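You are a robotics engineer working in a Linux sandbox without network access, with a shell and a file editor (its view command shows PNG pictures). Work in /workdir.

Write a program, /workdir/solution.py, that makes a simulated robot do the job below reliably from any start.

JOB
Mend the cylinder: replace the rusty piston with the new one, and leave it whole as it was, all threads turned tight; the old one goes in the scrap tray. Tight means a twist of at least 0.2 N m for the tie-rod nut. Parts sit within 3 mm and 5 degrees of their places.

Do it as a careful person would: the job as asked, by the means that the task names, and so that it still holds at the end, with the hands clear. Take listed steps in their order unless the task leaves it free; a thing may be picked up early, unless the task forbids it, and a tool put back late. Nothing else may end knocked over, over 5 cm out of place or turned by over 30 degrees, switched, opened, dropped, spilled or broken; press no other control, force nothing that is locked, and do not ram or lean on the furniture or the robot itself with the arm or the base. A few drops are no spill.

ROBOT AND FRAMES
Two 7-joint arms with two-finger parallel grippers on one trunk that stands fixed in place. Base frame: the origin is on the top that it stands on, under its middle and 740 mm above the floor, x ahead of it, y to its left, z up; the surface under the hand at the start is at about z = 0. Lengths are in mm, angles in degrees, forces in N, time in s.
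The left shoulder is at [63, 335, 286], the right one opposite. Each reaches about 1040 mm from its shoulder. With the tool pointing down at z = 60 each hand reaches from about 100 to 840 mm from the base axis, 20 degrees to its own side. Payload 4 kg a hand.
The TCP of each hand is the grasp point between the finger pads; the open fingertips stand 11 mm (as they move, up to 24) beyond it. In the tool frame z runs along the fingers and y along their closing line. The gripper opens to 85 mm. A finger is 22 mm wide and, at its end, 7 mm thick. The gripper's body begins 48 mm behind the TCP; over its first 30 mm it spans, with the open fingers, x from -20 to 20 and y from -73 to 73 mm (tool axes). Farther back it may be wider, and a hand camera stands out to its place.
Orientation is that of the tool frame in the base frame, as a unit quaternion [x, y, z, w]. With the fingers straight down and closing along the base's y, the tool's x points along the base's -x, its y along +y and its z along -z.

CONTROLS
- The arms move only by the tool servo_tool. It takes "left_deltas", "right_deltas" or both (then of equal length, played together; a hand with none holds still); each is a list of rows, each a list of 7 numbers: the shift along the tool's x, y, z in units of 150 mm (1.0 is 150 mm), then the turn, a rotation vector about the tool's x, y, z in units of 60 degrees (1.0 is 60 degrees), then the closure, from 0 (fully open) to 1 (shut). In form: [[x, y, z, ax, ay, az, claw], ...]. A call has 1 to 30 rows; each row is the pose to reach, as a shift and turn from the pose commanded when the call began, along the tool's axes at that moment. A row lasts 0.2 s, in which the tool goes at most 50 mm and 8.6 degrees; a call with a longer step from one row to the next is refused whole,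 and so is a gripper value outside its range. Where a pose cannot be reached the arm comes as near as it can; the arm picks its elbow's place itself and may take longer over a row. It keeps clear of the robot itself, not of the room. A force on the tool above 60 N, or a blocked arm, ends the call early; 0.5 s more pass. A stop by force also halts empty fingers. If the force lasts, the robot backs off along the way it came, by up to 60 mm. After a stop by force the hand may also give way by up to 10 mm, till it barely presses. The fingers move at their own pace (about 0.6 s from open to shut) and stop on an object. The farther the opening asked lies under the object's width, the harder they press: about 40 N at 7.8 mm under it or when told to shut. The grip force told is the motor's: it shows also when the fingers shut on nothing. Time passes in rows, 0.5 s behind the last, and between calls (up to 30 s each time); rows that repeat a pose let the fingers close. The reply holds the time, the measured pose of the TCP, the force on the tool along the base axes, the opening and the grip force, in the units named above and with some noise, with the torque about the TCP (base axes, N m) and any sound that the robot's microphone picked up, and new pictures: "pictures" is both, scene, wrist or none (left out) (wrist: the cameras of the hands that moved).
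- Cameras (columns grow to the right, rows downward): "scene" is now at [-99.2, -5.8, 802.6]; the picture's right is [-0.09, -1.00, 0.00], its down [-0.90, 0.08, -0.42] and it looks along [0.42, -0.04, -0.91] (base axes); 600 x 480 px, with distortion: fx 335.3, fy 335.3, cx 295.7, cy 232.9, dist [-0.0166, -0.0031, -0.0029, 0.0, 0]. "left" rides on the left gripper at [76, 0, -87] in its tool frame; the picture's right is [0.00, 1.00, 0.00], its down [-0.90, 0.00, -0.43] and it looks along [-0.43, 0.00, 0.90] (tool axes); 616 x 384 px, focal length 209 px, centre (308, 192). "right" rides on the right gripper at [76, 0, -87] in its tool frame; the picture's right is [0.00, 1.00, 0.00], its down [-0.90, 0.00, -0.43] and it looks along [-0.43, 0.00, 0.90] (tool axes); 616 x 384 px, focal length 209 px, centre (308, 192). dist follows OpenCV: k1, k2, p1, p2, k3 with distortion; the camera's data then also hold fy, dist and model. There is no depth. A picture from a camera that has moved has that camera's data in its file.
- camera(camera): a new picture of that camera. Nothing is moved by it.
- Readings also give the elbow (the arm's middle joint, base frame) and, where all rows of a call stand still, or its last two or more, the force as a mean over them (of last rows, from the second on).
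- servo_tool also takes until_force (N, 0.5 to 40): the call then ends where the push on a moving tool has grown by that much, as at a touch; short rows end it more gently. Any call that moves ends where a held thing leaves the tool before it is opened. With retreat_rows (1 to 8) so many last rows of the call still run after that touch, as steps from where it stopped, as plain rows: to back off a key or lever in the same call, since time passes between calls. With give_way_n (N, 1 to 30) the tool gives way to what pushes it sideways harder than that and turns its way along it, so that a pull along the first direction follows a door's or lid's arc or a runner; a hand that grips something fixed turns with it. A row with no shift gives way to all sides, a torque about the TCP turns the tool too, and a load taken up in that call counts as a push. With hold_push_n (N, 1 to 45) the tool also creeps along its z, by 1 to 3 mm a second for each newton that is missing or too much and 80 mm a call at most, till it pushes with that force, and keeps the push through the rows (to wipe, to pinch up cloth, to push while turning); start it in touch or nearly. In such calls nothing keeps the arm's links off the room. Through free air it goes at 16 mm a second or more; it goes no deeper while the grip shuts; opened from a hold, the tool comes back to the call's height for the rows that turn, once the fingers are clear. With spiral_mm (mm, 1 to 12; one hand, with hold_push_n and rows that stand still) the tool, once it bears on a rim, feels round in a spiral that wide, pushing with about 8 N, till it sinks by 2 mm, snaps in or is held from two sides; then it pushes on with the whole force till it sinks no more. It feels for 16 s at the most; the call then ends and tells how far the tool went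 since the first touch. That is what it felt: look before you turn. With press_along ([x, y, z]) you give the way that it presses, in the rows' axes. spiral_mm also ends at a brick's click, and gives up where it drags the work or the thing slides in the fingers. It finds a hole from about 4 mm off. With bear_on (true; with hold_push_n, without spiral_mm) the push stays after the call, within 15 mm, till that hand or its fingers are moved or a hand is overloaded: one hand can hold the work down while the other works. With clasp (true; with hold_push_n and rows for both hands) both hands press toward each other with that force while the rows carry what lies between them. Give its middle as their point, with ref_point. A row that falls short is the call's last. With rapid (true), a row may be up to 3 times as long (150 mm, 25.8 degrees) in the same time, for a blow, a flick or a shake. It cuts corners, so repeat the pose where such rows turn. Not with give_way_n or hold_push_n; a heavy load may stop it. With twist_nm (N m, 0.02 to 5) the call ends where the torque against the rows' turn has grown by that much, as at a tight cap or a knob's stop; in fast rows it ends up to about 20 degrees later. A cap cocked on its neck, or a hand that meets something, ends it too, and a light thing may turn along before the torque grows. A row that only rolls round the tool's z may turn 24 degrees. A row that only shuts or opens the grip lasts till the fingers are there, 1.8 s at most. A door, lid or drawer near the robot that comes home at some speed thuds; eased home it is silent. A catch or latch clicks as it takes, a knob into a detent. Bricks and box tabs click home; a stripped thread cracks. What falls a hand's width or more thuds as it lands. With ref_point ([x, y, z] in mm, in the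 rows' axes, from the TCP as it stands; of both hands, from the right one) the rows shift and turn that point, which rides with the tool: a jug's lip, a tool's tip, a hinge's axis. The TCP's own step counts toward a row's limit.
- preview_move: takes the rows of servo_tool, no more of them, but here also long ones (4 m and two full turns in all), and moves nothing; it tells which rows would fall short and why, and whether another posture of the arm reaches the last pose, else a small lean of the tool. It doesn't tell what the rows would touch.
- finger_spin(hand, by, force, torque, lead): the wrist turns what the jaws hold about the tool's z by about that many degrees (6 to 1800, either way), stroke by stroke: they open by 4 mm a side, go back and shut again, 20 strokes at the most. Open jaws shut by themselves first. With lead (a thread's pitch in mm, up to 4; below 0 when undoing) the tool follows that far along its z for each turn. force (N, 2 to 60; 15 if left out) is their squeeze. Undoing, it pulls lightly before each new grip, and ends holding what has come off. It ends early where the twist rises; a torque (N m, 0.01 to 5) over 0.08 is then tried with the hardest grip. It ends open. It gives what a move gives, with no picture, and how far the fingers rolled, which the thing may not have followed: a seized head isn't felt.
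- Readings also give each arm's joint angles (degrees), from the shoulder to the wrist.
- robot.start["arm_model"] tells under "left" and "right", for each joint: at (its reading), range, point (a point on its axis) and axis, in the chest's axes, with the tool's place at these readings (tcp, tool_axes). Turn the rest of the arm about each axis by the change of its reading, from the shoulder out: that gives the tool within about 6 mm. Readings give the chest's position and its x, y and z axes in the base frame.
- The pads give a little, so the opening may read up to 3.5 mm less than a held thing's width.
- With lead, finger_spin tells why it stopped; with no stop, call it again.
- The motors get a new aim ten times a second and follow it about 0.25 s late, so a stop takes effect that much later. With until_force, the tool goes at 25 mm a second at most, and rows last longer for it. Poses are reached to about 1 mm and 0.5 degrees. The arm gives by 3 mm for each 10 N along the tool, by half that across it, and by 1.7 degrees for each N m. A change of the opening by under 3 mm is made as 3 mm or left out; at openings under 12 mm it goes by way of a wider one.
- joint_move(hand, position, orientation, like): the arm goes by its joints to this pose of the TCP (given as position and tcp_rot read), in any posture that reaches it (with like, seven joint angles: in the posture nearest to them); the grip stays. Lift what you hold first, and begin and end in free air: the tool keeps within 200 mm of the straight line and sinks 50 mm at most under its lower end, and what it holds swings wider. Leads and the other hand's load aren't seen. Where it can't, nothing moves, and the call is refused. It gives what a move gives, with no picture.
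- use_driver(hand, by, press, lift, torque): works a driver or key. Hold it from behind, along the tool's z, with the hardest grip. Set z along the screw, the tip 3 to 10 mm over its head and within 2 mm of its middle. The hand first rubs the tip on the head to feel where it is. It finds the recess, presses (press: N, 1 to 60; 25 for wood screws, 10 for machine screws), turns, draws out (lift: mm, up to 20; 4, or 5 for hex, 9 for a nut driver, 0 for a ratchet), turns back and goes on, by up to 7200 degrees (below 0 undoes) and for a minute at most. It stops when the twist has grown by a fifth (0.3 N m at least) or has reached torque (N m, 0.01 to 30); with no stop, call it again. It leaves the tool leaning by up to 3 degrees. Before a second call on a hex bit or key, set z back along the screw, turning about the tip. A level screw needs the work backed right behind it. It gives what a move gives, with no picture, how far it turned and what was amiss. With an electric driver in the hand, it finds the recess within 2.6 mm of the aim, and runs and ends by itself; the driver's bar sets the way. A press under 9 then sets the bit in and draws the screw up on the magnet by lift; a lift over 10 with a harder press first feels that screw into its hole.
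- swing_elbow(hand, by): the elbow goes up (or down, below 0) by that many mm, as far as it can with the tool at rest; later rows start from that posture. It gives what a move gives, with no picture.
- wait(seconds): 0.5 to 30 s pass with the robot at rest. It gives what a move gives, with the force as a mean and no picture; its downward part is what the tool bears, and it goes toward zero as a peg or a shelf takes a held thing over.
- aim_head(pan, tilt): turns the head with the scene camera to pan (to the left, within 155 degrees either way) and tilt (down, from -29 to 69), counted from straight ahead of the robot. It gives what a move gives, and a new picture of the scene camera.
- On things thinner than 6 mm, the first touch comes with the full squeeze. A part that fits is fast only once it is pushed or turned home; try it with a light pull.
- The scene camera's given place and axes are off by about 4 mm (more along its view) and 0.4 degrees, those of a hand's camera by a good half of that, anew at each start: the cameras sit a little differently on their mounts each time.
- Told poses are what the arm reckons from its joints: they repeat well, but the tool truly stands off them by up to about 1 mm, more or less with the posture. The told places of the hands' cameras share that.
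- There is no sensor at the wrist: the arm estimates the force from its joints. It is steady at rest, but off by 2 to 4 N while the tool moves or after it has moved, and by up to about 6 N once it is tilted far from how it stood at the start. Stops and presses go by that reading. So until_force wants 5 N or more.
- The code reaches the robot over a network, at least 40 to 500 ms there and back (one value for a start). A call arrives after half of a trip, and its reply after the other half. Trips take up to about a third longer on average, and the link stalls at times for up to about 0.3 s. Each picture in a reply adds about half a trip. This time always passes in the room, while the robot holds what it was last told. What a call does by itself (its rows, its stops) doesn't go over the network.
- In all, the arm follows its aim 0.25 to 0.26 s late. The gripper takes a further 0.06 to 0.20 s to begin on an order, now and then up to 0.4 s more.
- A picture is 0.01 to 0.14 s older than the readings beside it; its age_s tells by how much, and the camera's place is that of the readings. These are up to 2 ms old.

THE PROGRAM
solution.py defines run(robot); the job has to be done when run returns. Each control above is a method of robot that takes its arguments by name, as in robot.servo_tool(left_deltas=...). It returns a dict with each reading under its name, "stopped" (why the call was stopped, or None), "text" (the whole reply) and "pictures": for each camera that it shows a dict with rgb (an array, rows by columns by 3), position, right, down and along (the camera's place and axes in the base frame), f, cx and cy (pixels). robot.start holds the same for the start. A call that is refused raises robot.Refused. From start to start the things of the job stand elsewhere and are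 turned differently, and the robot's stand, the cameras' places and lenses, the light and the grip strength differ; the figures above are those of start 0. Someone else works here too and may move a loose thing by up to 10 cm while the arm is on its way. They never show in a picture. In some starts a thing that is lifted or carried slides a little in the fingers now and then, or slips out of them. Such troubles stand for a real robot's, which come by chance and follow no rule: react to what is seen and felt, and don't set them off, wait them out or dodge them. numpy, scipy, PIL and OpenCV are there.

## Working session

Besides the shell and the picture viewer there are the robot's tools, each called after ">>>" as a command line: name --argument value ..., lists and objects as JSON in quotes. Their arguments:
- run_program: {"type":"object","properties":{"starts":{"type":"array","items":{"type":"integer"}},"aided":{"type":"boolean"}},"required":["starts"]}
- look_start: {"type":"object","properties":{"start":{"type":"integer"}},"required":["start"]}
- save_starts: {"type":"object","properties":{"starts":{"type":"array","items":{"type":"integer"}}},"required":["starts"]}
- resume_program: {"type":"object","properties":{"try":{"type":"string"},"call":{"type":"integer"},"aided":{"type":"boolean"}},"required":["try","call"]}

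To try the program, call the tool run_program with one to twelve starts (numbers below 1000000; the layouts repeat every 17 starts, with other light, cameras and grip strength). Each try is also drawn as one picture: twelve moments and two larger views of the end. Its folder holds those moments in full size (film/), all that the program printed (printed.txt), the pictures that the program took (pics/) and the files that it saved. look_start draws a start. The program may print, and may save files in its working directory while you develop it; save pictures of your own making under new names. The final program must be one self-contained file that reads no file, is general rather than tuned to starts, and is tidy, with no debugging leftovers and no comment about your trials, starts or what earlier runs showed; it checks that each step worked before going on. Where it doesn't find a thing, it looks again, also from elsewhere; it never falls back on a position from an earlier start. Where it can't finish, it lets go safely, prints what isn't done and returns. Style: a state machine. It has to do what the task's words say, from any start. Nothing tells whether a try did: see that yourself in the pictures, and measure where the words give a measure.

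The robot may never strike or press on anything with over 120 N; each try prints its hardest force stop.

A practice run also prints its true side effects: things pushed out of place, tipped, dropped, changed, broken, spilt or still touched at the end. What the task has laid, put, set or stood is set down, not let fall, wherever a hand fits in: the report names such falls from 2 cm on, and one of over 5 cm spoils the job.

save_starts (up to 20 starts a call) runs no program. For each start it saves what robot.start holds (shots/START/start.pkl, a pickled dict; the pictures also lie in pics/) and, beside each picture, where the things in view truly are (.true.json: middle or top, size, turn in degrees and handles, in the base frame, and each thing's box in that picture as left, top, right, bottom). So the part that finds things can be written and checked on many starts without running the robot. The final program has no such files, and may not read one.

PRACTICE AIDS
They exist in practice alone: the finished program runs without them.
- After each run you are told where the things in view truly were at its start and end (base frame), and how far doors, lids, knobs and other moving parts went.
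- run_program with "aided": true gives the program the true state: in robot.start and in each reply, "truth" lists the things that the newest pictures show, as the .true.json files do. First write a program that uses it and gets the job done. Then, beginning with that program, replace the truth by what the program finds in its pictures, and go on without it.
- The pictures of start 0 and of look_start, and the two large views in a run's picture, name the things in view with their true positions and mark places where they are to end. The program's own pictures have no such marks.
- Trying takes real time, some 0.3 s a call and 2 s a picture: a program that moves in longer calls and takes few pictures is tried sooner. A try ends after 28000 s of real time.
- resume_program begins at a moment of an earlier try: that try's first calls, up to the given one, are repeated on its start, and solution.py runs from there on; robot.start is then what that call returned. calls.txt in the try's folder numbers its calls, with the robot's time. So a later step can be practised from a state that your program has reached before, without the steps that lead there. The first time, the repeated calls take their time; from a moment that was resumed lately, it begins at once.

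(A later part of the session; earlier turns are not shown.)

```bash
cd /workdir && sed -n 420,880p solution.py
```

```text
def sight_tie_nuts(view, near):
    """The cylinder's place and turn by the four nuts on it, or None."""
    plan = Plan(view, near, NUT.seat + NUT.height, 90)
    score, centre, turn = plan.best_square(nut_score(plan))
    return (centre, turn) if score > .35 else None


def calibrate(views, centre, turn):
    """The hand camera's true mount and the cylinder's place, from the nuts as seen from several sides.
    Gives the mount, the centre, the turn and the misfit in pixels."""
    top, sightings = NUT.seat + NUT.height, []
    for view in views:
        plan = Plan(view, centre, top, 70)
        score = plan.circle(NUT_BORE).clip(0) + plan.circle(NUT_RIM).clip(0)
        score = sum(ndimage.shift(score, -c / plan.pitch, order=1) for c in corners((0, 0), turn))
        for _, middle in plan.peaks(score * (span(plan.xy, centre) < 9), 1., 1, 1):
            for index, rough in enumerate(corners(middle, turn)):
                bore, size, share = fit_circle(view, at(rough, top), NUT_BORE, DARK)
                if share > .6 and abs(size - NUT_BORE) < .8:
                    sightings.append((view, index, view.project(bore)))
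    if len(sightings) < 9:
        raise Hindered('the nuts are not seen well enough')

    def misfit(x):
        nuts = at(corners(x[6:8], x[8]), top)
        errors = [view.remounted(x[:6]).project(nuts[index]) - pixel for view, index, pixel in sightings]
        return np.r_[np.concatenate(errors) / .15, x[:3] / 2.5, x[3:6] / .25]

    fit = least_squares(misfit, np.r_[np.zeros(6), centre, turn], loss='soft_l1', f_scale=2.)
    return fit.x[:6], fit.x[6:8], float(fit.x[8]), .15 * float(np.sqrt(np.mean(fit.fun[:-6] ** 2)))



# ---------------------------------------------------------------- things that have fallen

def attitude(lean, side):
    """The axis of a part whose top leans by an angle toward a bearing."""
    lean = np.radians(lean)
    return at(np.sin(lean)[..., None] * unit(side), np.cos(lean))


def lean_of(axis):
    return np.degrees(np.arccos(np.clip(axis[..., 2], -1, 1)))


def resting(kind, floors, axes):
    """The middles of a part that rests in these attitudes with its lowest point as high as these points."""
    lifts = [radius * span(axes, (0, 0)) - (height - kind.height / 2) * axes[..., 2]
             for low, high, radius in kind.drums for height in (low, high)]
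    return at(floors, floors[..., 2] + np.maximum(np.max(lifts, 0), kind.height / 2 * axes[..., 2]))


@cache
def edge_marks(kind):
    """Short strokes along the edges of a part as seen from its +y side: places and runs."""
    rings = [(height, radius) for low, high, radius in kind.drums for height in (low, high)]
    rings += [(height, kind.bore) for height in (kind.drums[0][0], kind.height) if kind.bore]
    rays, places, runs = unit(np.arange(11, 360, 22.5)), [], []
    for height, radius in rings:
        places += list(at(radius * rays, height))
        runs += list(at(radius * np.pi / 8 * rays[:, ::-1] * (-1, 1), 0))
    for low, high, radius in kind.drums:
        for share in (.1, .3, .5, .7, .9):
            places += [(side * radius, 0, low + share * (high - low)) for side in (-1, 1)]
            runs += [(0, 0, (high - low) / 5)] * 2
    return np.array(places), np.array(runs)


class Edges:
    """The edges in a picture, for matching with a part in any attitude."""

    def __init__(self, view, blur):
        self.view = view
        gy, gx = np.gradient(cv2.GaussianBlur(np.log(view.rgb + 12), (0, 0), .6), axis=(0, 1))
        xx, yy, xy = (gx * gx).mean(-1), (gy * gy).mean(-1), (gx * gy).mean(-1)
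        field = np.dstack([yy - xx, -2 * xy, xx + yy]) / (xx + yy + .035 ** 2)[..., None]
        self.field = cv2.GaussianBlur(field, (0, 0), blur)
        red, brass = redness(view.rgb), contrast(view.rgb[..., 1], view.rgb[..., 2]) > .25
        paint = cv2.dilate(np.dstack([red, brass & ~red]).astype(np.float32), None)
        self.paint = cv2.GaussianBlur(paint, (0, 0), 2 * blur)

    def busy(self, points, size):
        """Which points have edges round them, within a square of that size."""
        side = int(size / self.view.pixel_size(points.mean(0)))
        uv = self.view.project(points)[None].astype(np.float32)
        return cv2.remap(cv2.blur(self.field[..., 2], (side, side)), uv, None, cv2.INTER_NEAREST)[0] > .15

    def likeness(self, kind, middles, axes):
        """How much of a part's edges, up to 1, shows for each of these places and attitudes."""
        view, (places, runs) = self.view, edge_marks(kind)
        sight = view.origin - middles
        across = np.cross(axes, sight)
        across /= np.linalg.norm(across, axis=1, keepdims=True) + 1e-9
        frames = np.stack([across, np.cross(across, axes), axes], 1)
        _, out, up = np.einsum('nij,nj->in', frames, sight)[..., None] + 1e-6
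        shows, (x, y, z) = True, places.T
        for low, high, radius in kind.drums:
            half = np.sqrt(((radius - .3) ** 2 - x ** 2).clip(0))
            ends = np.sort([(low - z) / up, (high - z) / up], 0)
            enters = np.maximum(np.maximum((-half - y) / out, ends[0]), 1e-3)
            shows = shows & (enters >= np.minimum((half - y) / out, ends[1]))
        points = middles[:, None] + (places - (0, 0, kind.height / 2)) @ frames
        uv = view.project(points)
        du, dv = np.moveaxis(view.project(points + runs @ frames) - uv, -1, 0)
        length = np.hypot(du, dv) + 1e-6
        if kind is HEAD:
            group = places[:, 2] > PLATE_Z
            red, brass = np.moveaxis(cv2.remap(self.paint, uv.astype(np.float32), None, cv2.INTER_LINEAR), -1, 0)
            match = (1.6 * np.where(group, brass, red) - .7) * length
        else:
            group = runs[:, 2] > 0
            field = cv2.remap(self.field, uv.astype(np.float32), None, cv2.INTER_LINEAR)
            match = (field[..., 0] * (du * du - dv * dv) + field[..., 1] * 2 * du * dv) / length
        match, length = match * shows * ~view.behind_fingers(points), length * shows
        worse = np.min([match @ weights / (length @ weights) for weights in .15 + np.array([group, ~group])], 0)
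        return (match.sum(1) / length.sum(1) + worse) / 2


def refine(edges, kind, floor, axis, levels):
    """The best match near a guess, over several pictures: its likeness, the point below it and its axis."""
    random, best = np.random.default_rng(0), np.r_[floor, axis]
    scatter = np.diag(np.r_[[1 + kind.height / 40] * 2, np.ptp(levels) / 4, .12, .12, .06] ** 2)
    for _ in range(7):
        tries = np.r_[[best], random.multivariate_normal(best, scatter, 150)]
        tries[:, 2] = tries[:, 2].clip(*levels)
        tries[:, 3:] /= np.linalg.norm(tries[:, 3:], axis=1, keepdims=True)
        middles = resting(kind, tries[:, :3], tries[:, 3:])
        scores = np.mean([e.likeness(kind, middles, tries[:, 3:]) for e in edges], 0)
        scores -= .004 * abs(lean_of(tries[:, 3:])[:, None] - kind.leans).min(1).clip(0, 15)
        best, scatter = tries[scores.argmax()], .7 * np.cov(tries[np.argsort(scores)[-15:]].T) + .3 * scatter
    return float(scores.max()), best[:3], best[3:]


def attitudes(kind):
    sides = np.arange(0, 360, 600 / kind.height if kind is PISTON else 20)
    return [attitude(lean, side) for lean in kind.leans for side in (sides if lean % 180 else [0.])]


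def fallen_guesses(views, kind, xy, level):
    """Places among xy and attitudes in which a part may be resting on a level, the likeliest first."""
    edges, floors = [Edges(view, 1.) for view in views], at(xy, level)
    for each in edges:
        floors = floors[each.busy(floors + (0, 0, kind.width / 2), kind.width)] if len(floors) else floors
    found, kept = [], []
    for axis in attitudes(kind) if len(floors) else []:
        axes = np.tile(axis, (len(floors), 1))
        scores = sum(each.likeness(kind, resting(kind, floors, axes), axes) for each in edges)
        found += [(scores[k], floors[k], axis) for k in np.argsort(scores)[-30:]]
    for _, floor, axis in sorted(found, key=lambda f: -f[0]):
        if len(kept) < 10 and all(span(floor, f) > kind.height / 5 or axis @ a < .8 for f, a in kept):
            kept.append((floor, axis))
    return kept


def colour_at(views, point, half):
    """The colour round a point, against that of the whole picture."""
    square = patch((0, 0), half, half / 3)[None]
    return np.median([view.sample(point + square @ view.axes[:, :2].T)[0][0] / np.median(view.rgb)
                      for view in views], (0, 1))


def sight_fallen(views, kind, xy, levels, rusty):
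    """Matches of a part of the right colour that rests among xy: likeness, the point below it and its axis."""
    edges = [Edges(view, .5) for view in views]
    for guess in fallen_guesses(views, kind, xy, np.mean(levels)):
        likeness, floor, axis = refine(edges, kind, *guess, levels)
        r, g, b = colour_at(views, resting(kind, floor, axis), min(7., kind.width / 3))
        if {NUT: min(r, g, b) > .75 * max(1., r, g, b), PISTON: (r > 1.25 * b) == rusty, HEAD: True}[kind]:
            yield likeness, floor, axis


def flipped_port(views, floor):
    """The bearing of the port of a head that is upside down above this point."""
    sides = np.arange(0, 360, 2.)
    ring = floor + at(unit(sides)[:, None] * np.arange(50, 58)[:, None], HEAD.height - PORT_Z)
    blue = sum(contrast(colours[..., 2], colours[..., 0]).clip(0) * seen
               for colours, seen in (view.sample(ring) for view in views))
    return sides[ndimage.gaussian_filter1d(blue.mean(1), 2, mode='wrap').argmax()]

# ---------------------------------------------------------------- the arms

FLIP = np.diag([1., -1., -1.])


@dataclass(frozen=True)
class Pose:
    """Where the pads pinch, the bearing on which the hand's camera stands out, the hand's lean about
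    its closing line (the camera rises with it) and that line's cant off the level."""
    point: np.ndarray
    heading: float
    tilt: float = 0.
    cant: float = 0.

    @property
    def axes(self):
        return Rotation.from_euler('ZXY', [self.heading, self.cant, -self.tilt], degrees=True).as_matrix() @ FLIP

    @property
    def tcp(self):
        return self.point - PINCH * self.axes[:, 2]

    @property
    def z(self):
        return float(self.point[2])

    @property
    def values(self):
        return np.r_[self.point, self.heading, self.tilt, self.cant]

    def on_level(self, z):
        return replace(self, point=at(self.point, z))

    def raised(self, by):
        return self.on_level(self.z + by)

    def towards(self, other, share):
        values = self.values + share * (other.values - self.values)
        return Pose(values[:3], *values[3:])

    def hand_balls(self, opening):
        """Centres and radii of balls that hold the fingers, the camera and the wrist."""
        half = opening / 2
        balls = [(76, 0, -95, 25), (51, 0, -120, 46), (0, 0, -92, 56), *[(0, 0, -z, 48) for z in range(140, 330, 45)]]
        for side in (-1, 1):
            balls += [(0, side * (half + 2), 13, 11), (0, side * (half + 5), -12, 14),
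                      (0, side * (half / 2 + 27), -45, 22)]
        balls = np.array(balls, float)
        return self.tcp + balls[:, :3] @ self.axes.T, balls[:, 3]

    def gaps(self, opening, columns):
        """The distances from the hand to upright columns of (place, radius, top)."""
        centres, radii = self.hand_balls(opening)
        return np.array([(np.hypot((span(centres, xy) - radius).clip(0), (centres[:, 2] - top).clip(0)) - radii).min()
                         for xy, radius, top in columns])


def line(start, end, step=35., turn=7.5):
    """Poses at even steps from start, which is left out, to end."""
    change = end.values - start.values
    count = int(max(1, np.ceil(np.linalg.norm(change[:3]) / step), np.ceil(np.linalg.norm(change[3:]) / turn)))
    return [start.towards(end, k / count) for k in range(1, count + 1)]


class Arm:
    """One arm. pose is where it is measured to be, aim where it was last told to be."""

    def __init__(self, robot, name):
        self.robot, self.name = robot, name
        self.side = 1 if name == 'left' else -1
        self.base = np.array(robot.start['arm_model'][name]['point'][0][:2], float)
        other = self.base * (1, -1)
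        self.body = [(self.base, 60., 310.), (other, 60., 310.), (other, 42., 700.), *MAST]
        self.mount, self.glare, self.load = np.zeros(6), 0., None
        self.read(robot.start)
        self.aim, self.opening = self.pose, min(self.width, 85.)
        self.camera = (robot.start['pictures'][name]['position'] - self.pose.tcp) @ self.pose.axes

    def read(self, reply):
        axes = Rotation.from_quat(reply[self.name + '_tcp_rot']).as_matrix()
        point = np.array(reply[self.name + '_position'], float) + PINCH * axes[:, 2]
        heading, cant, lean = Rotation.from_matrix(axes @ FLIP).as_euler('ZXY', degrees=True)
        self.joints = reply[self.name + '_joint angles']
        expected = self.azimuth(point) - self.side * self.joints[6]
        self.pose = Pose(point, expected + wrap(heading - expected), -lean, cant)
        self.width = reply[self.name + '_grip_width']

    def azimuth(self, point):
        return bearing(np.asarray(point)[:2] - self.base)

    def rolled(self, point, roll=0., tilt=0.):
        """The pose at a point with the wrist so far from the middle of its range."""
        return Pose(np.array(point, float), self.azimuth(point) + roll, tilt)

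    def roll_of(self, pose):
        return pose.heading - self.azimuth(pose.point)

    def shoulder_to_wrist(self, pose):
        return pose.point - WRIST * pose.axes[:, 2] - at(self.base, SHOULDER_Z)

    def reaches(self, pose, opening=45., leeway=LEEWAY):
        return (254 < np.linalg.norm(self.shoulder_to_wrist(pose)) < 720
                and pose.gaps(opening, self.body).min() > leeway)

    def reaches_down(self, pose, top, opening, leeway=LEEWAY):
        """Whether the hand can come straight down to a pose from a level."""
        return abs(self.roll_of(pose)) <= 185 and all(self.reaches(pose.on_level(z), opening, leeway)
                                                      for z in np.linspace(pose.z, top, 3))

    def skirted(self, pose, opening, leeway=LEEWAY):
        """The pose, moved sideways until the hand is clear of the rest of the robot."""
        for _ in range(8):
            gaps = pose.gaps(opening, self.body)
            if gaps.min() > leeway - .5:
                break
            away = unit(bearing(pose.point[:2] - self.body[gaps.argmin()][0]))
            pose = replace(pose, point=pose.point + at(away * (leeway - gaps.min()), 0))
        return pose

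    def arc(self, start, end, opening, step, turn):
        """Poses from start to end on a way that swings round the arm's base and skirts the robot."""
        def polar(pose):
            return np.array([span(pose.point, self.base), self.azimuth(pose.point), *pose.values[2:]])

        a, b = polar(start), polar(end)
        out, swing, rise = (b - a)[:3]
        length = np.linalg.norm([out, np.radians(swing) * max(a[0], b[0]), rise])
        count = int(max(1, np.ceil(length / step), np.ceil(np.linalg.norm((b - a)[3:]) / turn)))
        poses = [Pose(at(self.base + radius * unit(azimuth), z), *angles)
                 for radius, azimuth, z, *angles in np.linspace(a, b, count + 1)[1:-1]]
        if span(start.point, end.point) > 20 or abs(b[3] - a[3]) > 20:
            poses = [self.skirted(pose, opening) for pose in poses]
        return [pose for before, after in zip([start] + poses, poses + [end])
                for pose in line(before, after, 1.3 * step, 1.01 * turn)]

    def rows(self, origin, steps):
        tcp, axes, rows, before = origin.tcp, origin.axes, [], np.zeros(3)
        for pose, opening in steps:
            turn = Rotation.from_matrix(axes.T @ pose.axes).as_rotvec(degrees=True)
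            other_way = turn * (1 - 360 / max(np.linalg.norm(turn), 1e-6))
            before = turn = min(turn, other_way, key=lambda t: np.linalg.norm(t - before))
            rows.append(np.r_[(pose.tcp - tcp) @ axes / 150, turn / 60, np.clip(1 - opening / 85, 0, 1)].tolist())
        return rows

    def route(self, goals, opening, step, turn):
        return [pose for start, goal in zip([self.pose, *goals], goals)
                for pose in self.arc(start, goal, opening, step, turn)]

    def can(self, goals, opening):
        """Whether the robot expects to get through these poses."""
        poses = self.route(goals, opening, 70, 15)
        steps = [(pose, opening) for pose in poses[::-1 - len(poses) // 31][::-1]]
        try:
            reply = self.robot.preview_move(**{self.name + '_deltas': self.rows(self.pose, steps)})
        except self.robot.Refused:
            return False
        return 'would fall short' not in reply['text']

    def play(self, steps, **options):
        """Runs steps of (pose, opening) on from the aim. Gives whether a touch or a twist stopped it."""
        for first in range(0, len(steps), 30):
            batch = steps[first:first + 30]
            reply = self.robot.servo_tool(**{self.name + '_deltas': self.rows(self.aim, batch)}, **options)
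            self.read(reply)
            self.aim, self.opening = batch[-1]
            stopped = reply['stopped']
            short = 'out of reach' in reply['text'] and np.linalg.norm(self.pose.values - self.aim.values) > 4
            if stopped or short:
                self.aim = self.pose
            if 'left the tool' in (stopped or '') or (self.load and self.width < self.load - 6):
                self.load = None
                raise Dropped('the part has slipped out of the fingers')
            if short or (stopped and not options):
                raise Hindered(stopped or 'the arm falls short')
            if stopped:
                return True
        return False

    def move(self, *goals, opening=None):
        """Goes through free air from where the hand is, by way of each goal."""
        self.aim = self.pose
        poses, opening = [self.pose], self.opening if opening is None else opening
        for goal in goals:
            if np.abs(goal.values - poses[-1].values).max() > 1 or goal is goals[-1]:
                poses += self.arc(poses[-1], goal, opening, 35, 7.5) + [goal] * (goal is not goals[-1])
        self.play([(pose, opening) for pose in poses[1:]])
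        if np.linalg.norm(self.pose.point - goals[-1].point) > 15:
            raise Hindered('the hand did not arrive')

    def overhead(self, pose):
        """An upright pose above all things on the bench, as near to another as the arm gets up there."""
        reach = np.clip(span(pose.point, self.base), 320, 480)
        point = at(self.base + reach * unit(self.azimuth(pose.point)), TALLEST + 20)
        return self.skirted(Pose(point, pose.heading), 85)

    def way(self, goal, level):
        """Up to a level, across, and down to the goal. A parked hand stays high until it is near."""
        first = self.overhead(goal) if self.pose.z > PARKED[2] - 20 else self.pose.on_level(max(level, self.pose.z))
        return [first, goal.on_level(max(level, goal.z)), goal]

    def settle(self, goal, within=.6):
        """Trims the aim until the hand is measured to be at the goal."""
        for _ in range(6):
            error = np.abs(self.pose.values - goal.values)
            if np.linalg.norm(error[:2]) < within and error[2] < 1.5 and error[3:].max() < .5:
                break
            self.aim = goal.towards(self.pose, 1. if error.max() > 1.5 else .5)
            self.play([(pose, self.opening) for pose in line(self.aim, goal)])
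        self.aim = goal

    def slide(self, z, step=20., **options):
        """Goes straight up or down to a level, keeping the trim."""
        return self.play([(pose, self.opening) for pose in line(self.aim, self.aim.on_level(z), step)], **options)

    def rise(self, z):
        """Goes up to a level, giving the rest of the robot more room if that is in the way."""
        try:
            self.slide(max(z, self.aim.z))
        except Hindered:
            aside = self.skirted(self.pose, self.width, 2 * LEEWAY)
            self.move(aside, aside.on_level(max(z, aside.z)))

    def feel(self, z, step=2., force=7.):
        """Goes straight to a level, unless the hand meets something first. Gives whether it did."""
        return self.slide(z, step, until_force=force)

    def grip(self, opening):
        self.load = None
        self.play([(self.aim, opening)] * 2)

    def look(self):
        picture = self.robot.camera(camera=self.name)['pictures'][self.name]
        return View(dict(picture, position=self.pose.tcp + self.pose.axes @ self.camera),
                    self.mount, self.pose, self.width)

    def straighten(self):
        """Brings the elbow back over the line from the shoulder to the wrist, with the hand high up."""
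        pose, reach = self.pose, self.shoulder_to_wrist(self.pose)
        far = min(np.linalg.norm(reach), UPPER_ARM + FOREARM - 1)
        elbow = 180 - np.degrees(np.arccos((UPPER_ARM ** 2 + FOREARM ** 2 - far ** 2) / (2 * UPPER_ARM * FOREARM)))
        shoulder = (90 - bearing([np.hypot(*reach[:2]), reach[2]])
                    - np.degrees(np.arccos((UPPER_ARM ** 2 + far ** 2 - FOREARM ** 2) / (2 * UPPER_ARM * far))))
        like = [-self.side * bearing(reach), shoulder, 0, elbow, 0, 180 - shoulder - elbow,
                -self.side * self.roll_of(pose)]
        try:
            self.read(self.robot.joint_move(
                hand=self.name, position=[float(x) for x in pose.tcp], like=[float(x) for x in like],
                orientation=[float(x) for x in Rotation.from_matrix(pose.axes).as_quat()]))
        except self.robot.Refused:
            pass
        self.aim = self.pose

    def park(self):
        """Goes up and out to its own side, from where its camera overlooks the bench."""
        goal = Pose(PARKED * (1, self.side, 1), 0.)
        if np.abs(goal.values - self.pose.values).max() > 5:
            way = [self.pose.on_level(max(TALLEST + 20, self.pose.z)), goal]
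            self.move(*(way if self.can(way, 85) else [self.overhead(self.pose), goal]), opening=85)
            self.straighten()

# ---------------------------------------------------------------- the bench and the parts

class Place(Enum):
    CYLINDER = auto()
    BENCH = auto()
    TRAY = auto()
    HAND = auto()
    ASTRAY = auto()             # found, but not upright or out of the way
    LOST = auto()


@dataclass(eq=False)
class Part:
    name: str
    kind: Kind
    place: Place
    xy: np.ndarray              # where it is, or was last
    foot: float                 # the level on which it rests
    port: float = 0.            # the bearing of the head's port
    lean: float = 0.            # of its axis off the upright, toward the bearing side
```

```bash
cd /workdir && sed -n 880,1310p solution.py
```

```text
    lean: float = 0.            # of its axis off the upright, toward the bearing side
    side: float = 0.
    regrasps: int = 0
    retrievals: int = 0
    sought: int = 0             # how often it has been searched for since it was last in the hand
    fell: bool = False          # it has not been set down since it slipped

    @property
    def top(self):
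        return self.foot + max(self.kind.height, 1.7 * self.kind.radius if self.lean else 0)


@dataclass(eq=False)
class Nut(Part):
    rod: np.ndarray = None
    tilt: float = 0.            # of the hand that turns it, between the headings low and high
    low: float = None
    high: float = None
    undone: float = 0.          # how far it is turned off its seat
    tightened: int = 0          # how often it has been found tight since it went back on

    def grasp(self, heading, undone):
        rise = np.clip(undone, 0, THREAD + 100) / 360 * PITCH
        return Pose(at(self.rod, NUT.seat + NUT.grip + rise), heading, self.tilt)


class Survey:
    """What a picture shows of the bench: where it is bare, and where unknown things stand."""

    def __init__(self, view, near, columns, tray):
        self.eye, (self.plan, bare) = view.origin, bare_bench(view, near)
        by_tray = depth_inside(self.behind(at(tray, TRAY_RIM / 2)), self.plan.xy) > -30
        known = bare | by_tray | self.hidden_by(columns, 20)
        self.room_map, self.gap_map = (self.plan.pitch * ndimage.distance_transform_edt(m) for m in (bare, known))

    def behind(self, points):
        """The places on the bench that points hide from the camera."""
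        z = np.minimum(points[..., 2:], .7 * self.eye[2])
        return self.eye[:2] + (points[..., :2] - self.eye[:2]) * self.eye[2] / (self.eye[2] - z)

    def hidden_by(self, columns, margin):
        return np.any([span(self.plan.xy, self.behind(at(xy, z))) < radius + margin
                       for xy, radius, top in columns for z in np.linspace(0, top, 5)], 0)

    def changes(self, view, columns):
        """How plainly and where things other than these have turned up, by a new picture from the same place."""
        plan = bench_plan(view, 0)
        change = cv2.GaussianBlur(np.log((plan.rgb + 12) / (self.plan.rgb + 12)), (0, 0), .8)
        change = abs(change - cv2.GaussianBlur(change, (0, 0), 8)).mean(-1)
        change /= 1 + 10 * ndimage.maximum_filter(np.hypot(*self.plan.slopes).mean(-1), 3)
        watched = ndimage.binary_dilation(self.gap_map > 6, iterations=7) & ~self.hidden_by(columns, 5)
        return plan.peaks(plan.mean(change * (watched & plan.seen & self.plan.seen), 14), .06, 50, 4)

    def lookup(self, image, xy):
        cells = (xy[:, :2] - self.plan.xy[0, 0]) / self.plan.pitch
        return ndimage.map_coordinates(image, cells.T, order=0)

    def room(self, xy):
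        """The distances from points to the edge of the bare bench."""
        return self.lookup(self.room_map, xy)

    def shows(self, xy):
        """Which points lie on the bare bench or by the known things."""
        return self.lookup(self.gap_map, xy) > 0

    def gap(self, points):
        """How near points can be to unknown things, which stand on the bench and hide what is behind them."""
        z = points[:, 2]
        slant = np.cos(np.arctan2(span(points, self.eye), self.eye[2] - z)).clip(0)
        return np.max([self.lookup(self.gap_map, points), z - TALLEST,
                       self.lookup(self.gap_map, self.behind(points)) * slant * (1 - z / self.eye[2])], 0)


# ---------------------------------------------------------------- the job

class State(Enum):
    SURVEY = auto()
    MEASURE = auto()
    REMOVE_NUT = auto()
    REMOVE_HEAD = auto()
    SCRAP_PISTON = auto()
    FIT_PISTON = auto()
    FIT_HEAD = auto()
    FIT_NUT = auto()
    INSPECT = auto()
    SEARCH = auto()
    RETRIEVE = auto()
    DONE = auto()


class Job:
    def __init__(self, robot):
        self.robot = robot
        self.arms = [Arm(robot, name) for name in ('left', 'right')]
        self.arm = self.main = None         # the arm that is at work, and the one that does the fitting
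        self.centre = self.turn = self.port = self.tray = None
        self.nuts, self.head, self.old, self.new = [], None, None, None
        self.guesses, self.overviews, self.surveys, self.held = [], [], [], None
        self.head_spot = None               # the room kept for the head on the bench
        self.blocked = []                   # spots where a part could not be put down
        self.misses = []                    # places where a fallen part could not be gripped
        self.inspected = False
        self.idle = self.failures = 0       # steps, and failed ones, since the job last got on
        self.random = np.random.default_rng(0)      # varies the grasps while it does not

    @property
    def parts(self):
        return [part for part in (*self.nuts, self.head, self.old, self.new) if part]

    @property
    def helper(self):
        return next(arm for arm in self.arms if arm is not self.main)

    # ------------------------------------------------------------ planning

    def columns(self, skip=None):
        """The known things, as upright columns of (place, radius, top)."""
        columns = [(self.centre, 62., 130.), (self.centre, 90., 15.), *[(xy, 20., 40.) for xy in self.blocked]]
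        for part in self.parts:
            if part is not skip and part.place in (Place.BENCH, Place.TRAY, Place.ASTRAY):
                columns.append((part.xy, part.kind.radius + 10, part.top))
        return columns

    def leeway(self, pose, opening):
        """The least gap between the hand and the tray or the unknown things."""
        centres, radii = pose.hand_balls(opening)
        unknown = np.max([survey.gap(centres) for survey in self.surveys], 0)
        rim = np.hypot(depth_inside(self.tray, centres), (centres[:, 2] - TRAY_RIM).clip(0))
        return (np.minimum(unknown, rim) - radii).min()

    def headroom(self, pose, opening, part):
        """The least gap between the hand and the things round the part that it handles."""
        columns = [c for c in self.columns(part) if c[0] is not self.centre or span(c[0], pose.point) > 50]
        return min([self.leeway(pose, opening), *pose.gaps(opening, columns)])

    def passes(self, way, opening):
        """Whether a way keeps the hand off the unknown things, or as far off as it is now."""
        least = min(0., self.leeway(self.arm.pose, opening) - 5)
        return all(self.leeway(pose, opening) > least for pose in self.arm.route(way, opening, 50, 15))

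    def reachable(self, poses, part):
        """Those of the poses to which the arm can bring its hand down, the handiest first."""
        arm, opening = self.arm, part.kind.width + 20

        def cost(pose):
            return (2 * abs(pose.tilt) + .15 * abs(arm.roll_of(pose))
                    + 3 * max(0., 20 - self.headroom(pose, opening, part))
                    + 3 * max(0., LEEWAY - pose.gaps(opening, arm.body).min())
                    + 5 * min(self.idle, 8) * self.random.random())

        top, leeway = CARRY + part.kind.grip, 0. if part.place is Place.ASTRAY else LEEWAY
        for pose in sorted((p for p in poses if arm.reaches_down(p, top, opening, leeway)), key=cost):
            way = arm.way(pose, top)
            if (pose.tilt in TILTS or self.passes(way[:2], opening)) and arm.can(way, opening):
                yield pose

    def poses_at(self, xy, z, tilts=TILTS):
        return [self.arm.rolled(at(xy, z), roll, tilt) for tilt in tilts for roll in ROLLS]

    def grasps(self, part):
        z = part.foot + part.kind.grip
        if part.kind is HEAD:
            return [Pose(at(part.xy, z), part.port + 90 * k, tilt) for tilt in TILTS for k in range(-6, 7)]
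        return self.poses_at(part.xy, z)

    def plan(self, part, puts, picks=None):
        """A grasp of the part, and a pose among those that puts gives for that grasp."""
        for pick in self.reachable(self.grasps(part) if picks is None else picks, part):
            for put in puts(pick):
                return pick, put
        raise OutOfReach(part)

    def bench_puts(self, part, tilt):
        """Poses that put a part on the bare bench, as near to the cylinder as there is room."""
        kind, xy = part.kind, patch(self.centre, 420, 12)
        room = np.min([np.max([survey.room(xy) for survey in self.surveys], 0), -depth_inside(self.tray, xy),
                       *[span(xy, c) - radius for c, radius, _ in self.columns(part)]], 0) - kind.radius
        cramped = sum((220 - span(xy, post)).clip(0) for post, _, _ in self.main.body[1:]) / 2
        cost = (span(xy, self.centre) + 6 * (35 - room).clip(0) + cramped
                + 2 * (abs(span(xy, self.main.base) - 440) - 140).clip(0))
        if self.head_spot is not None:
            apart = span(xy, self.head_spot)
            cost += -100 * (apart < 1) if kind is HEAD else 8 * (HEAD.radius + kind.radius + 40 - apart).clip(0)
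        hemmed_in = np.any([span(xy, post) < radius + 90 for post, radius, _ in self.main.body], 0)
        cost[(room < 10) | hemmed_in | ~within_reach(xy)] = np.inf
        while np.isfinite(cost.min()):
            spot = xy[cost.argmin()]
            poses = [pose for pose in self.poses_at(spot, kind.grip, [tilt])[:None if self.idle else 5]
                     if self.arm.reaches(pose.on_level(15. if part.lean else pose.z))
                     and self.headroom(pose, kind.width + 20, part) > 10]
            cost[span(xy, spot) < (30 if poses else 1)] = np.inf
            yield from self.reachable(poses, part)
        if part is self.held and part.foot == 0:
            yield from self.reachable(self.poses_at(part.xy, kind.grip, [tilt]), part)

    def tray_puts(self, tilt):
        """Poses that stand the old piston in the tray, as near to its middle as the arm gets."""
        xy = patch(self.tray.mean(0), 100, 10)
        inside = depth_inside(self.tray, xy) > PISTON.radius + 25
        cost = np.where(inside, span(xy, self.tray.mean(0)), np.inf)
        while np.isfinite(cost.min()):
            spot = xy[cost.argmin()]
            cost[span(xy, spot) < 20] = np.inf
            yield from self.reachable(self.poses_at(spot, TRAY_FLOOR + PISTON.grip, [tilt]), self.old)

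    def plan_righting(self, part, turn, step, cramped):
        """A grasp of a part that is astray, at headings a step apart, and a pose that puts it down turned up."""
        kind, axis, upright = part.kind, attitude(part.lean, part.side), part.lean == 0
        middle = resting(kind, at(part.xy, part.foot), axis)
        point = middle + ((kind.grip if upright else kind.poise) - kind.height / 2) * axis
        point[2] = max(point[2], part.foot + (25 if part.lean == 180 else 17))

        def sense(pick):
            return 1 if part.lean == 180 or abs(wrap(pick.heading - part.side)) < 90 else -1

        def puts(pick):
            if turn or upright:
                return self.bench_puts(part, pick.tilt + sense(pick) * turn)
            return (replace(put, tilt=pick.tilt) for put in self.bench_puts(part, sense(pick) * min(STEEP_TILTS)))

        picks = [Pose(point, part.side + heading, tilt) for tilt in TILTS + STEEP_TILTS
                 for heading in range(-540, 541, step)]
        return self.plan(part, puts, [
            pick for pick in picks if min(STEEP_TILTS) <= pick.tilt + sense(pick) * turn <= max(STEEP_TILTS)
            and (kind is not HEAD or upright or sense(pick) * pick.tilt <= 0)
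            and (pick.tilt in TILTS if cramped else self.headroom(pick, kind.width + 17, part) > 0)])

    def plan_strokes(self, nut):
        """Finds the most upright hand and the widest swing of the wrist with which a nut can be turned."""
        arm, point = self.arm, at(nut.rod, NUT.seat + NUT.grip)
        swings = [(tilt, middle - half, middle + half) for tilt in TILTS for half in (110, 80, 60, 40)
                  for middle in (0, -35, 35, -70, 70, -105, 105, -135, 135) if abs(middle) + half <= 185]
        for tilt, low, high in sorted(swings, key=lambda s: abs(s[0]) - (s[2] - s[1]) / 8):
            poses = [arm.rolled(point, roll, tilt) for roll in np.linspace(low, high, 12)]
            if (all(arm.reaches_down(pose, TRAVEL, NUT.width + 9) for pose in poses)
                    and arm.can(arm.way(poses[0], TRAVEL) + poses[1:], NUT.width + 9)):
                nut.tilt, nut.low, nut.high = tilt, arm.azimuth(point) + low, arm.azimuth(point) + high
                return
        raise Hindered('a nut is out of reach')

    # ------------------------------------------------------------ looking

    def use(self, arm):
        if self.arm not in (arm, None):
            self.arm.park()
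        self.arm = arm

    def look_from(self, xy, z, rolls=ROLLS):
        """A picture from above a place, or None if the hand can't get there."""
        arm = self.arm
        for pose in [arm.rolled(at(xy, z), roll, tilt) for tilt in TILTS for roll in rolls]:
            way = arm.way(pose, TRAVEL)
            wary = self.surveys and span(xy, self.centre) > 1
            if arm.reaches(pose, WIDE) and (not wary or self.passes(way, WIDE)) and arm.can(way, WIDE):
                arm.move(*way, opening=WIDE)
                return arm.look()
        return None

    def look_round(self, xy):
        """Pictures of a place from several sides, and from as near by as a hand gets."""
        views, inward = [], unit(bearing(self.centre - xy))
        nearest = 135. if span(xy, self.centre) > 200 else TRAVEL
        for arm in sorted((self.main, self.helper), key=lambda a: not 170 < span(xy, a.base) < 700):
            self.use(arm)
            for (shift, z), rolls in product([(0, nearest), (50, TRAVEL), (100, 200.), (150, 230.)],
                                             [(-100, -60), (0, -30, 30), (100, 60)]):
                view = self.look_from(arm.skirted(arm.rolled(at(xy + shift * inward, z)), WIDE).point, z, rolls)
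                views += [view] if view else []
                if len(views) == 3:
                    return views
        return views

    def vacant(self, part, xy):
        """Whether places are not taken by the other parts, so that this one may be there."""
        others = [other for other in self.parts if other is not part and other.place is not Place.LOST
                  and (other.place is not Place.CYLINDER or other.kind is NUT)]
        return np.all([span(xy, other.xy) > .75 * other.kind.radius + 6 for other in others], 0)

    def sight(self, part, view, near, foot, reach):
        """The part's place and its port's bearing, if it shows upright on this level near a place."""
        if part.kind is HEAD:
            return sight_head(view, near, foot, reach)
        if part.kind is PISTON:
            found = sight_pistons(view, near, foot, reach, rusty=part is self.old)
        else:
            found = [xy for xy in sight_nuts(view, near, foot, reach) if self.vacant(part, xy)]
        return (min(found, key=lambda xy: span(xy, near)), 0.) if found else None

    def follow(self, part):
        """Looks at a part that should be under the hand. Gives how far from there it is."""
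        seen = self.sight(part, self.arm.look(), part.xy, part.foot, 110)
        if seen is None:
            part.place = Place.LOST
            raise Hindered(f'the {part.name} is not where it was')
        moved = span(seen[0], part.xy) + abs(wrap(seen[1] - part.port))
        part.xy, part.port = seen[0], part.port + wrap(seen[1] - part.port)
        return moved

    def sight_upright(self, part, view, near, reach):
        """The place, the port's bearing, the level and what it stands on, if a part shows upright; or None."""
        kind, home = part.kind, getattr(part, 'rod', self.centre)
        seen = self.sight(part, view, near, ROD_TOP - 2 if kind is NUT else kind.seat, reach)
        if seen and span(seen[0], home) < 4:
            return *seen, ROD_TOP - 2 if kind is NUT else kind.seat, Place.CYLINDER
        perches = [] if kind is PISTON else [(np.mean(kind.perch), Place.ASTRAY)]   # the barrel looks like a piston
        for foot, place in [(0., Place.BENCH), (TRAY_FLOOR, Place.TRAY), *perches]:
            seen = self.sight(part, view, near, foot, reach)
            if seen and place is (Place.ASTRAY if span(seen[0], self.centre) < 55 else
                                  Place.TRAY if depth_inside(self.tray, seen[0]) > 0 else Place.BENCH):
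                return *seen, foot, place
        return None

    def credit(self, part, xy):
        """How much likelier a place makes a match: on the bare bench nothing else has edges."""
        bare = (max(survey.room(xy[None])[0] for survey in self.surveys) > 8
                and all(span(xy, place) > radius for place, radius, _ in self.columns(part)))
        return .1 * bare - .08 * sum(span(xy, miss) < 15 for miss in self.misses)

    def sight_astray(self, part, views, near, reach):
        """The best match of a part in any attitude near a place: likeness, the point below it and its axis."""
        kind, xy = part.kind, patch(near, reach, 1.5 + part.kind.height / 25)
        xy = xy[self.vacant(part, xy) & np.any([survey.shows(xy) for survey in self.surveys], 0)]
        out, matches = span(xy, self.centre), [(0., None, None)]
        for among, levels in [(out > 95, (0, TRAY_FLOOR)), ((out > 45) & (out <= 95), (0, 16)),
                              ((out < 55) & ((out > 24) | (kind is not NUT)), kind.perch)]:
            matches += [(likeness + self.credit(part, floor), floor, axis)
                        for likeness, floor, axis in sight_fallen(views, kind, xy[among], levels, part is self.old)
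                        if self.vacant(part, floor)]
        return max(matches, key=lambda match: match[0])

    def examine(self, part, near, reach, least):
        """Looks for a lost part closely round a place. Gives whether it is there, and notes how it lies."""
        views, kind = self.look_round(near), part.kind
        seen = [s for s in (self.sight_upright(part, view, near, reach + 50) for view in views) if s]
        for one, other in combinations(seen, 2):
            if span(one[0], other[0]) < (4 if self.arm is self.main else 9) and one[2:] == other[2:]:
                part.xy, part.lean, (part.port, part.foot, part.place) = (one[0] + other[0]) / 2, 0., one[1:]
                return True
        if len(views) < 2:
            return False
        likeness, floor, axis = self.sight_astray(part, views, near, reach)
        if likeness > .8 * least and reach > kind.height / 2 and (likeness < least or span(floor, near) > 35):
            return self.examine(part, floor[:2], kind.height / 2, least)
        if likeness < least:
            return False
        lean, ends = float(lean_of(axis)), floor + np.outer((-.5, .5), axis) * kind.height
        scrapped = part is self.old and part.sought > 3 and depth_inside(self.tray, ends).min() > 0
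        part.place, part.fell = Place.TRAY if scrapped else Place.ASTRAY, False
        part.xy, part.foot, part.side = floor[:2], floor[2], bearing(axis)
        part.lean = 180. if kind is NUT and abs(lean - 90) > 65 else lean if lean > 8 else 0.
        if kind is HEAD and lean > 135:
            part.kind, part.lean, part.side = PORT, 90., flipped_port(views, floor)
        return True

    def suspects(self, part):
        """Places where a lost part may be, with how far round to look and how like it a thing must be."""
        yield part.xy, 60, .36
        for arm in self.arms:
            arm.park()
        self.arm = None
        views = [View(self.robot.camera(camera='scene')['pictures']['scene'])] + [arm.look() for arm in self.arms]
        changes = [c for survey, view in zip(self.surveys, views) for c in survey.changes(view, self.columns(part))]
        tried = []
        for _, xy in sorted(changes, key=lambda c: -sum(plain for plain, xy in changes if span(xy, c[1]) < 40)):
            if within_reach(xy) and all(span(xy, before) > 40 for before in tried):
                tried.append(xy)
                yield xy, 30 + part.kind.height / 2, .32
        ring = self.centre + 100 * unit(np.arange(0, 360, 60) + 20 * self.failures)
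        for xy in sorted([self.centre, *ring], key=lambda xy: span(xy, part.xy)):
            yield xy, 60, .36
        if part is self.new:
            for xy in piston_guesses(views)[:4]:
                yield xy, 60, .36

    # ------------------------------------------------------------ handling

    def lower_round(self, part, pose, opening):
        """Brings the open fingers down round a part."""
        arm = self.arm
        over = pose.on_level(part.top + 25)
        if span(arm.pose.point, pose.point) > 20 or abs(arm.pose.values - pose.values)[3:].max() > 10:
            arm.move(*arm.way(over, TRAVEL), opening=opening)
        elif arm.opening != opening or arm.pose.z > over.z + 20:
            arm.move(over, opening=opening)
        arm.settle(over)
        if arm.feel(pose.z, 5, 9) and arm.pose.z > pose.z + 3:
            raise Hindered(f'the fingers met something on the way to the {part.name}')

    def close_on(self, part):
        arm = self.arm
        arm.grip(part.kind.width - 10)
        if not -4.5 < arm.width - part.kind.width < 3:
            raise Hindered(f'the fingers missed the {part.name}')

    def take(self, part):
        self.arm.load, self.held, part.place, part.sought = self.arm.width, part, Place.HAND, 0

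    def lift(self, part, free):
        """Draws the gripped part up gently until its foot is free, and then to the level for carrying."""
        arm, kind = self.arm, part.kind
        self.take(part)
        if arm.feel(free + kind.grip, 5, 20):
            arm.load = None
            raise Hindered(f'the {part.name} is stuck')
        arm.slide(CARRY + kind.grip)

    def fetch(self, part, puts, picks=None):
        """Picks a loose part up, following it if it is moved. Gives the pose at which to put it."""
        arm, kind = self.arm, part.kind
        opening = kind.width + 20
        for _ in range(6):
            pick, put = self.plan(part, puts, picks and picks())
            askew, close = pick.heading - part.port, part.top + 30 + 2 * max(0, -pick.tilt)
            arm.move(*arm.way(pick.on_level(close + 60), TRAVEL), opening=opening)
            if self.follow(part) > 12:
                continue
            arm.move(Pose(at(part.xy, close), part.port + askew, pick.tilt))
            if self.follow(part) > 3:
                continue
            self.lower_round(part, Pose(at(part.xy, pick.z), part.port + askew, pick.tilt), opening)
            self.close_on(part)
            self.lift(part, part.foot + 15)
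            return put
        raise Hindered(f'the {part.name} does not keep still')

    def carry_to(self, pose):
        self.arm.move(pose.on_level(CARRY + self.held.kind.grip))

    def bring_over(self, pose):
        """Carries the held part over its place and checks how it sits. Gives the pose that suits that."""
        part = self.held
```

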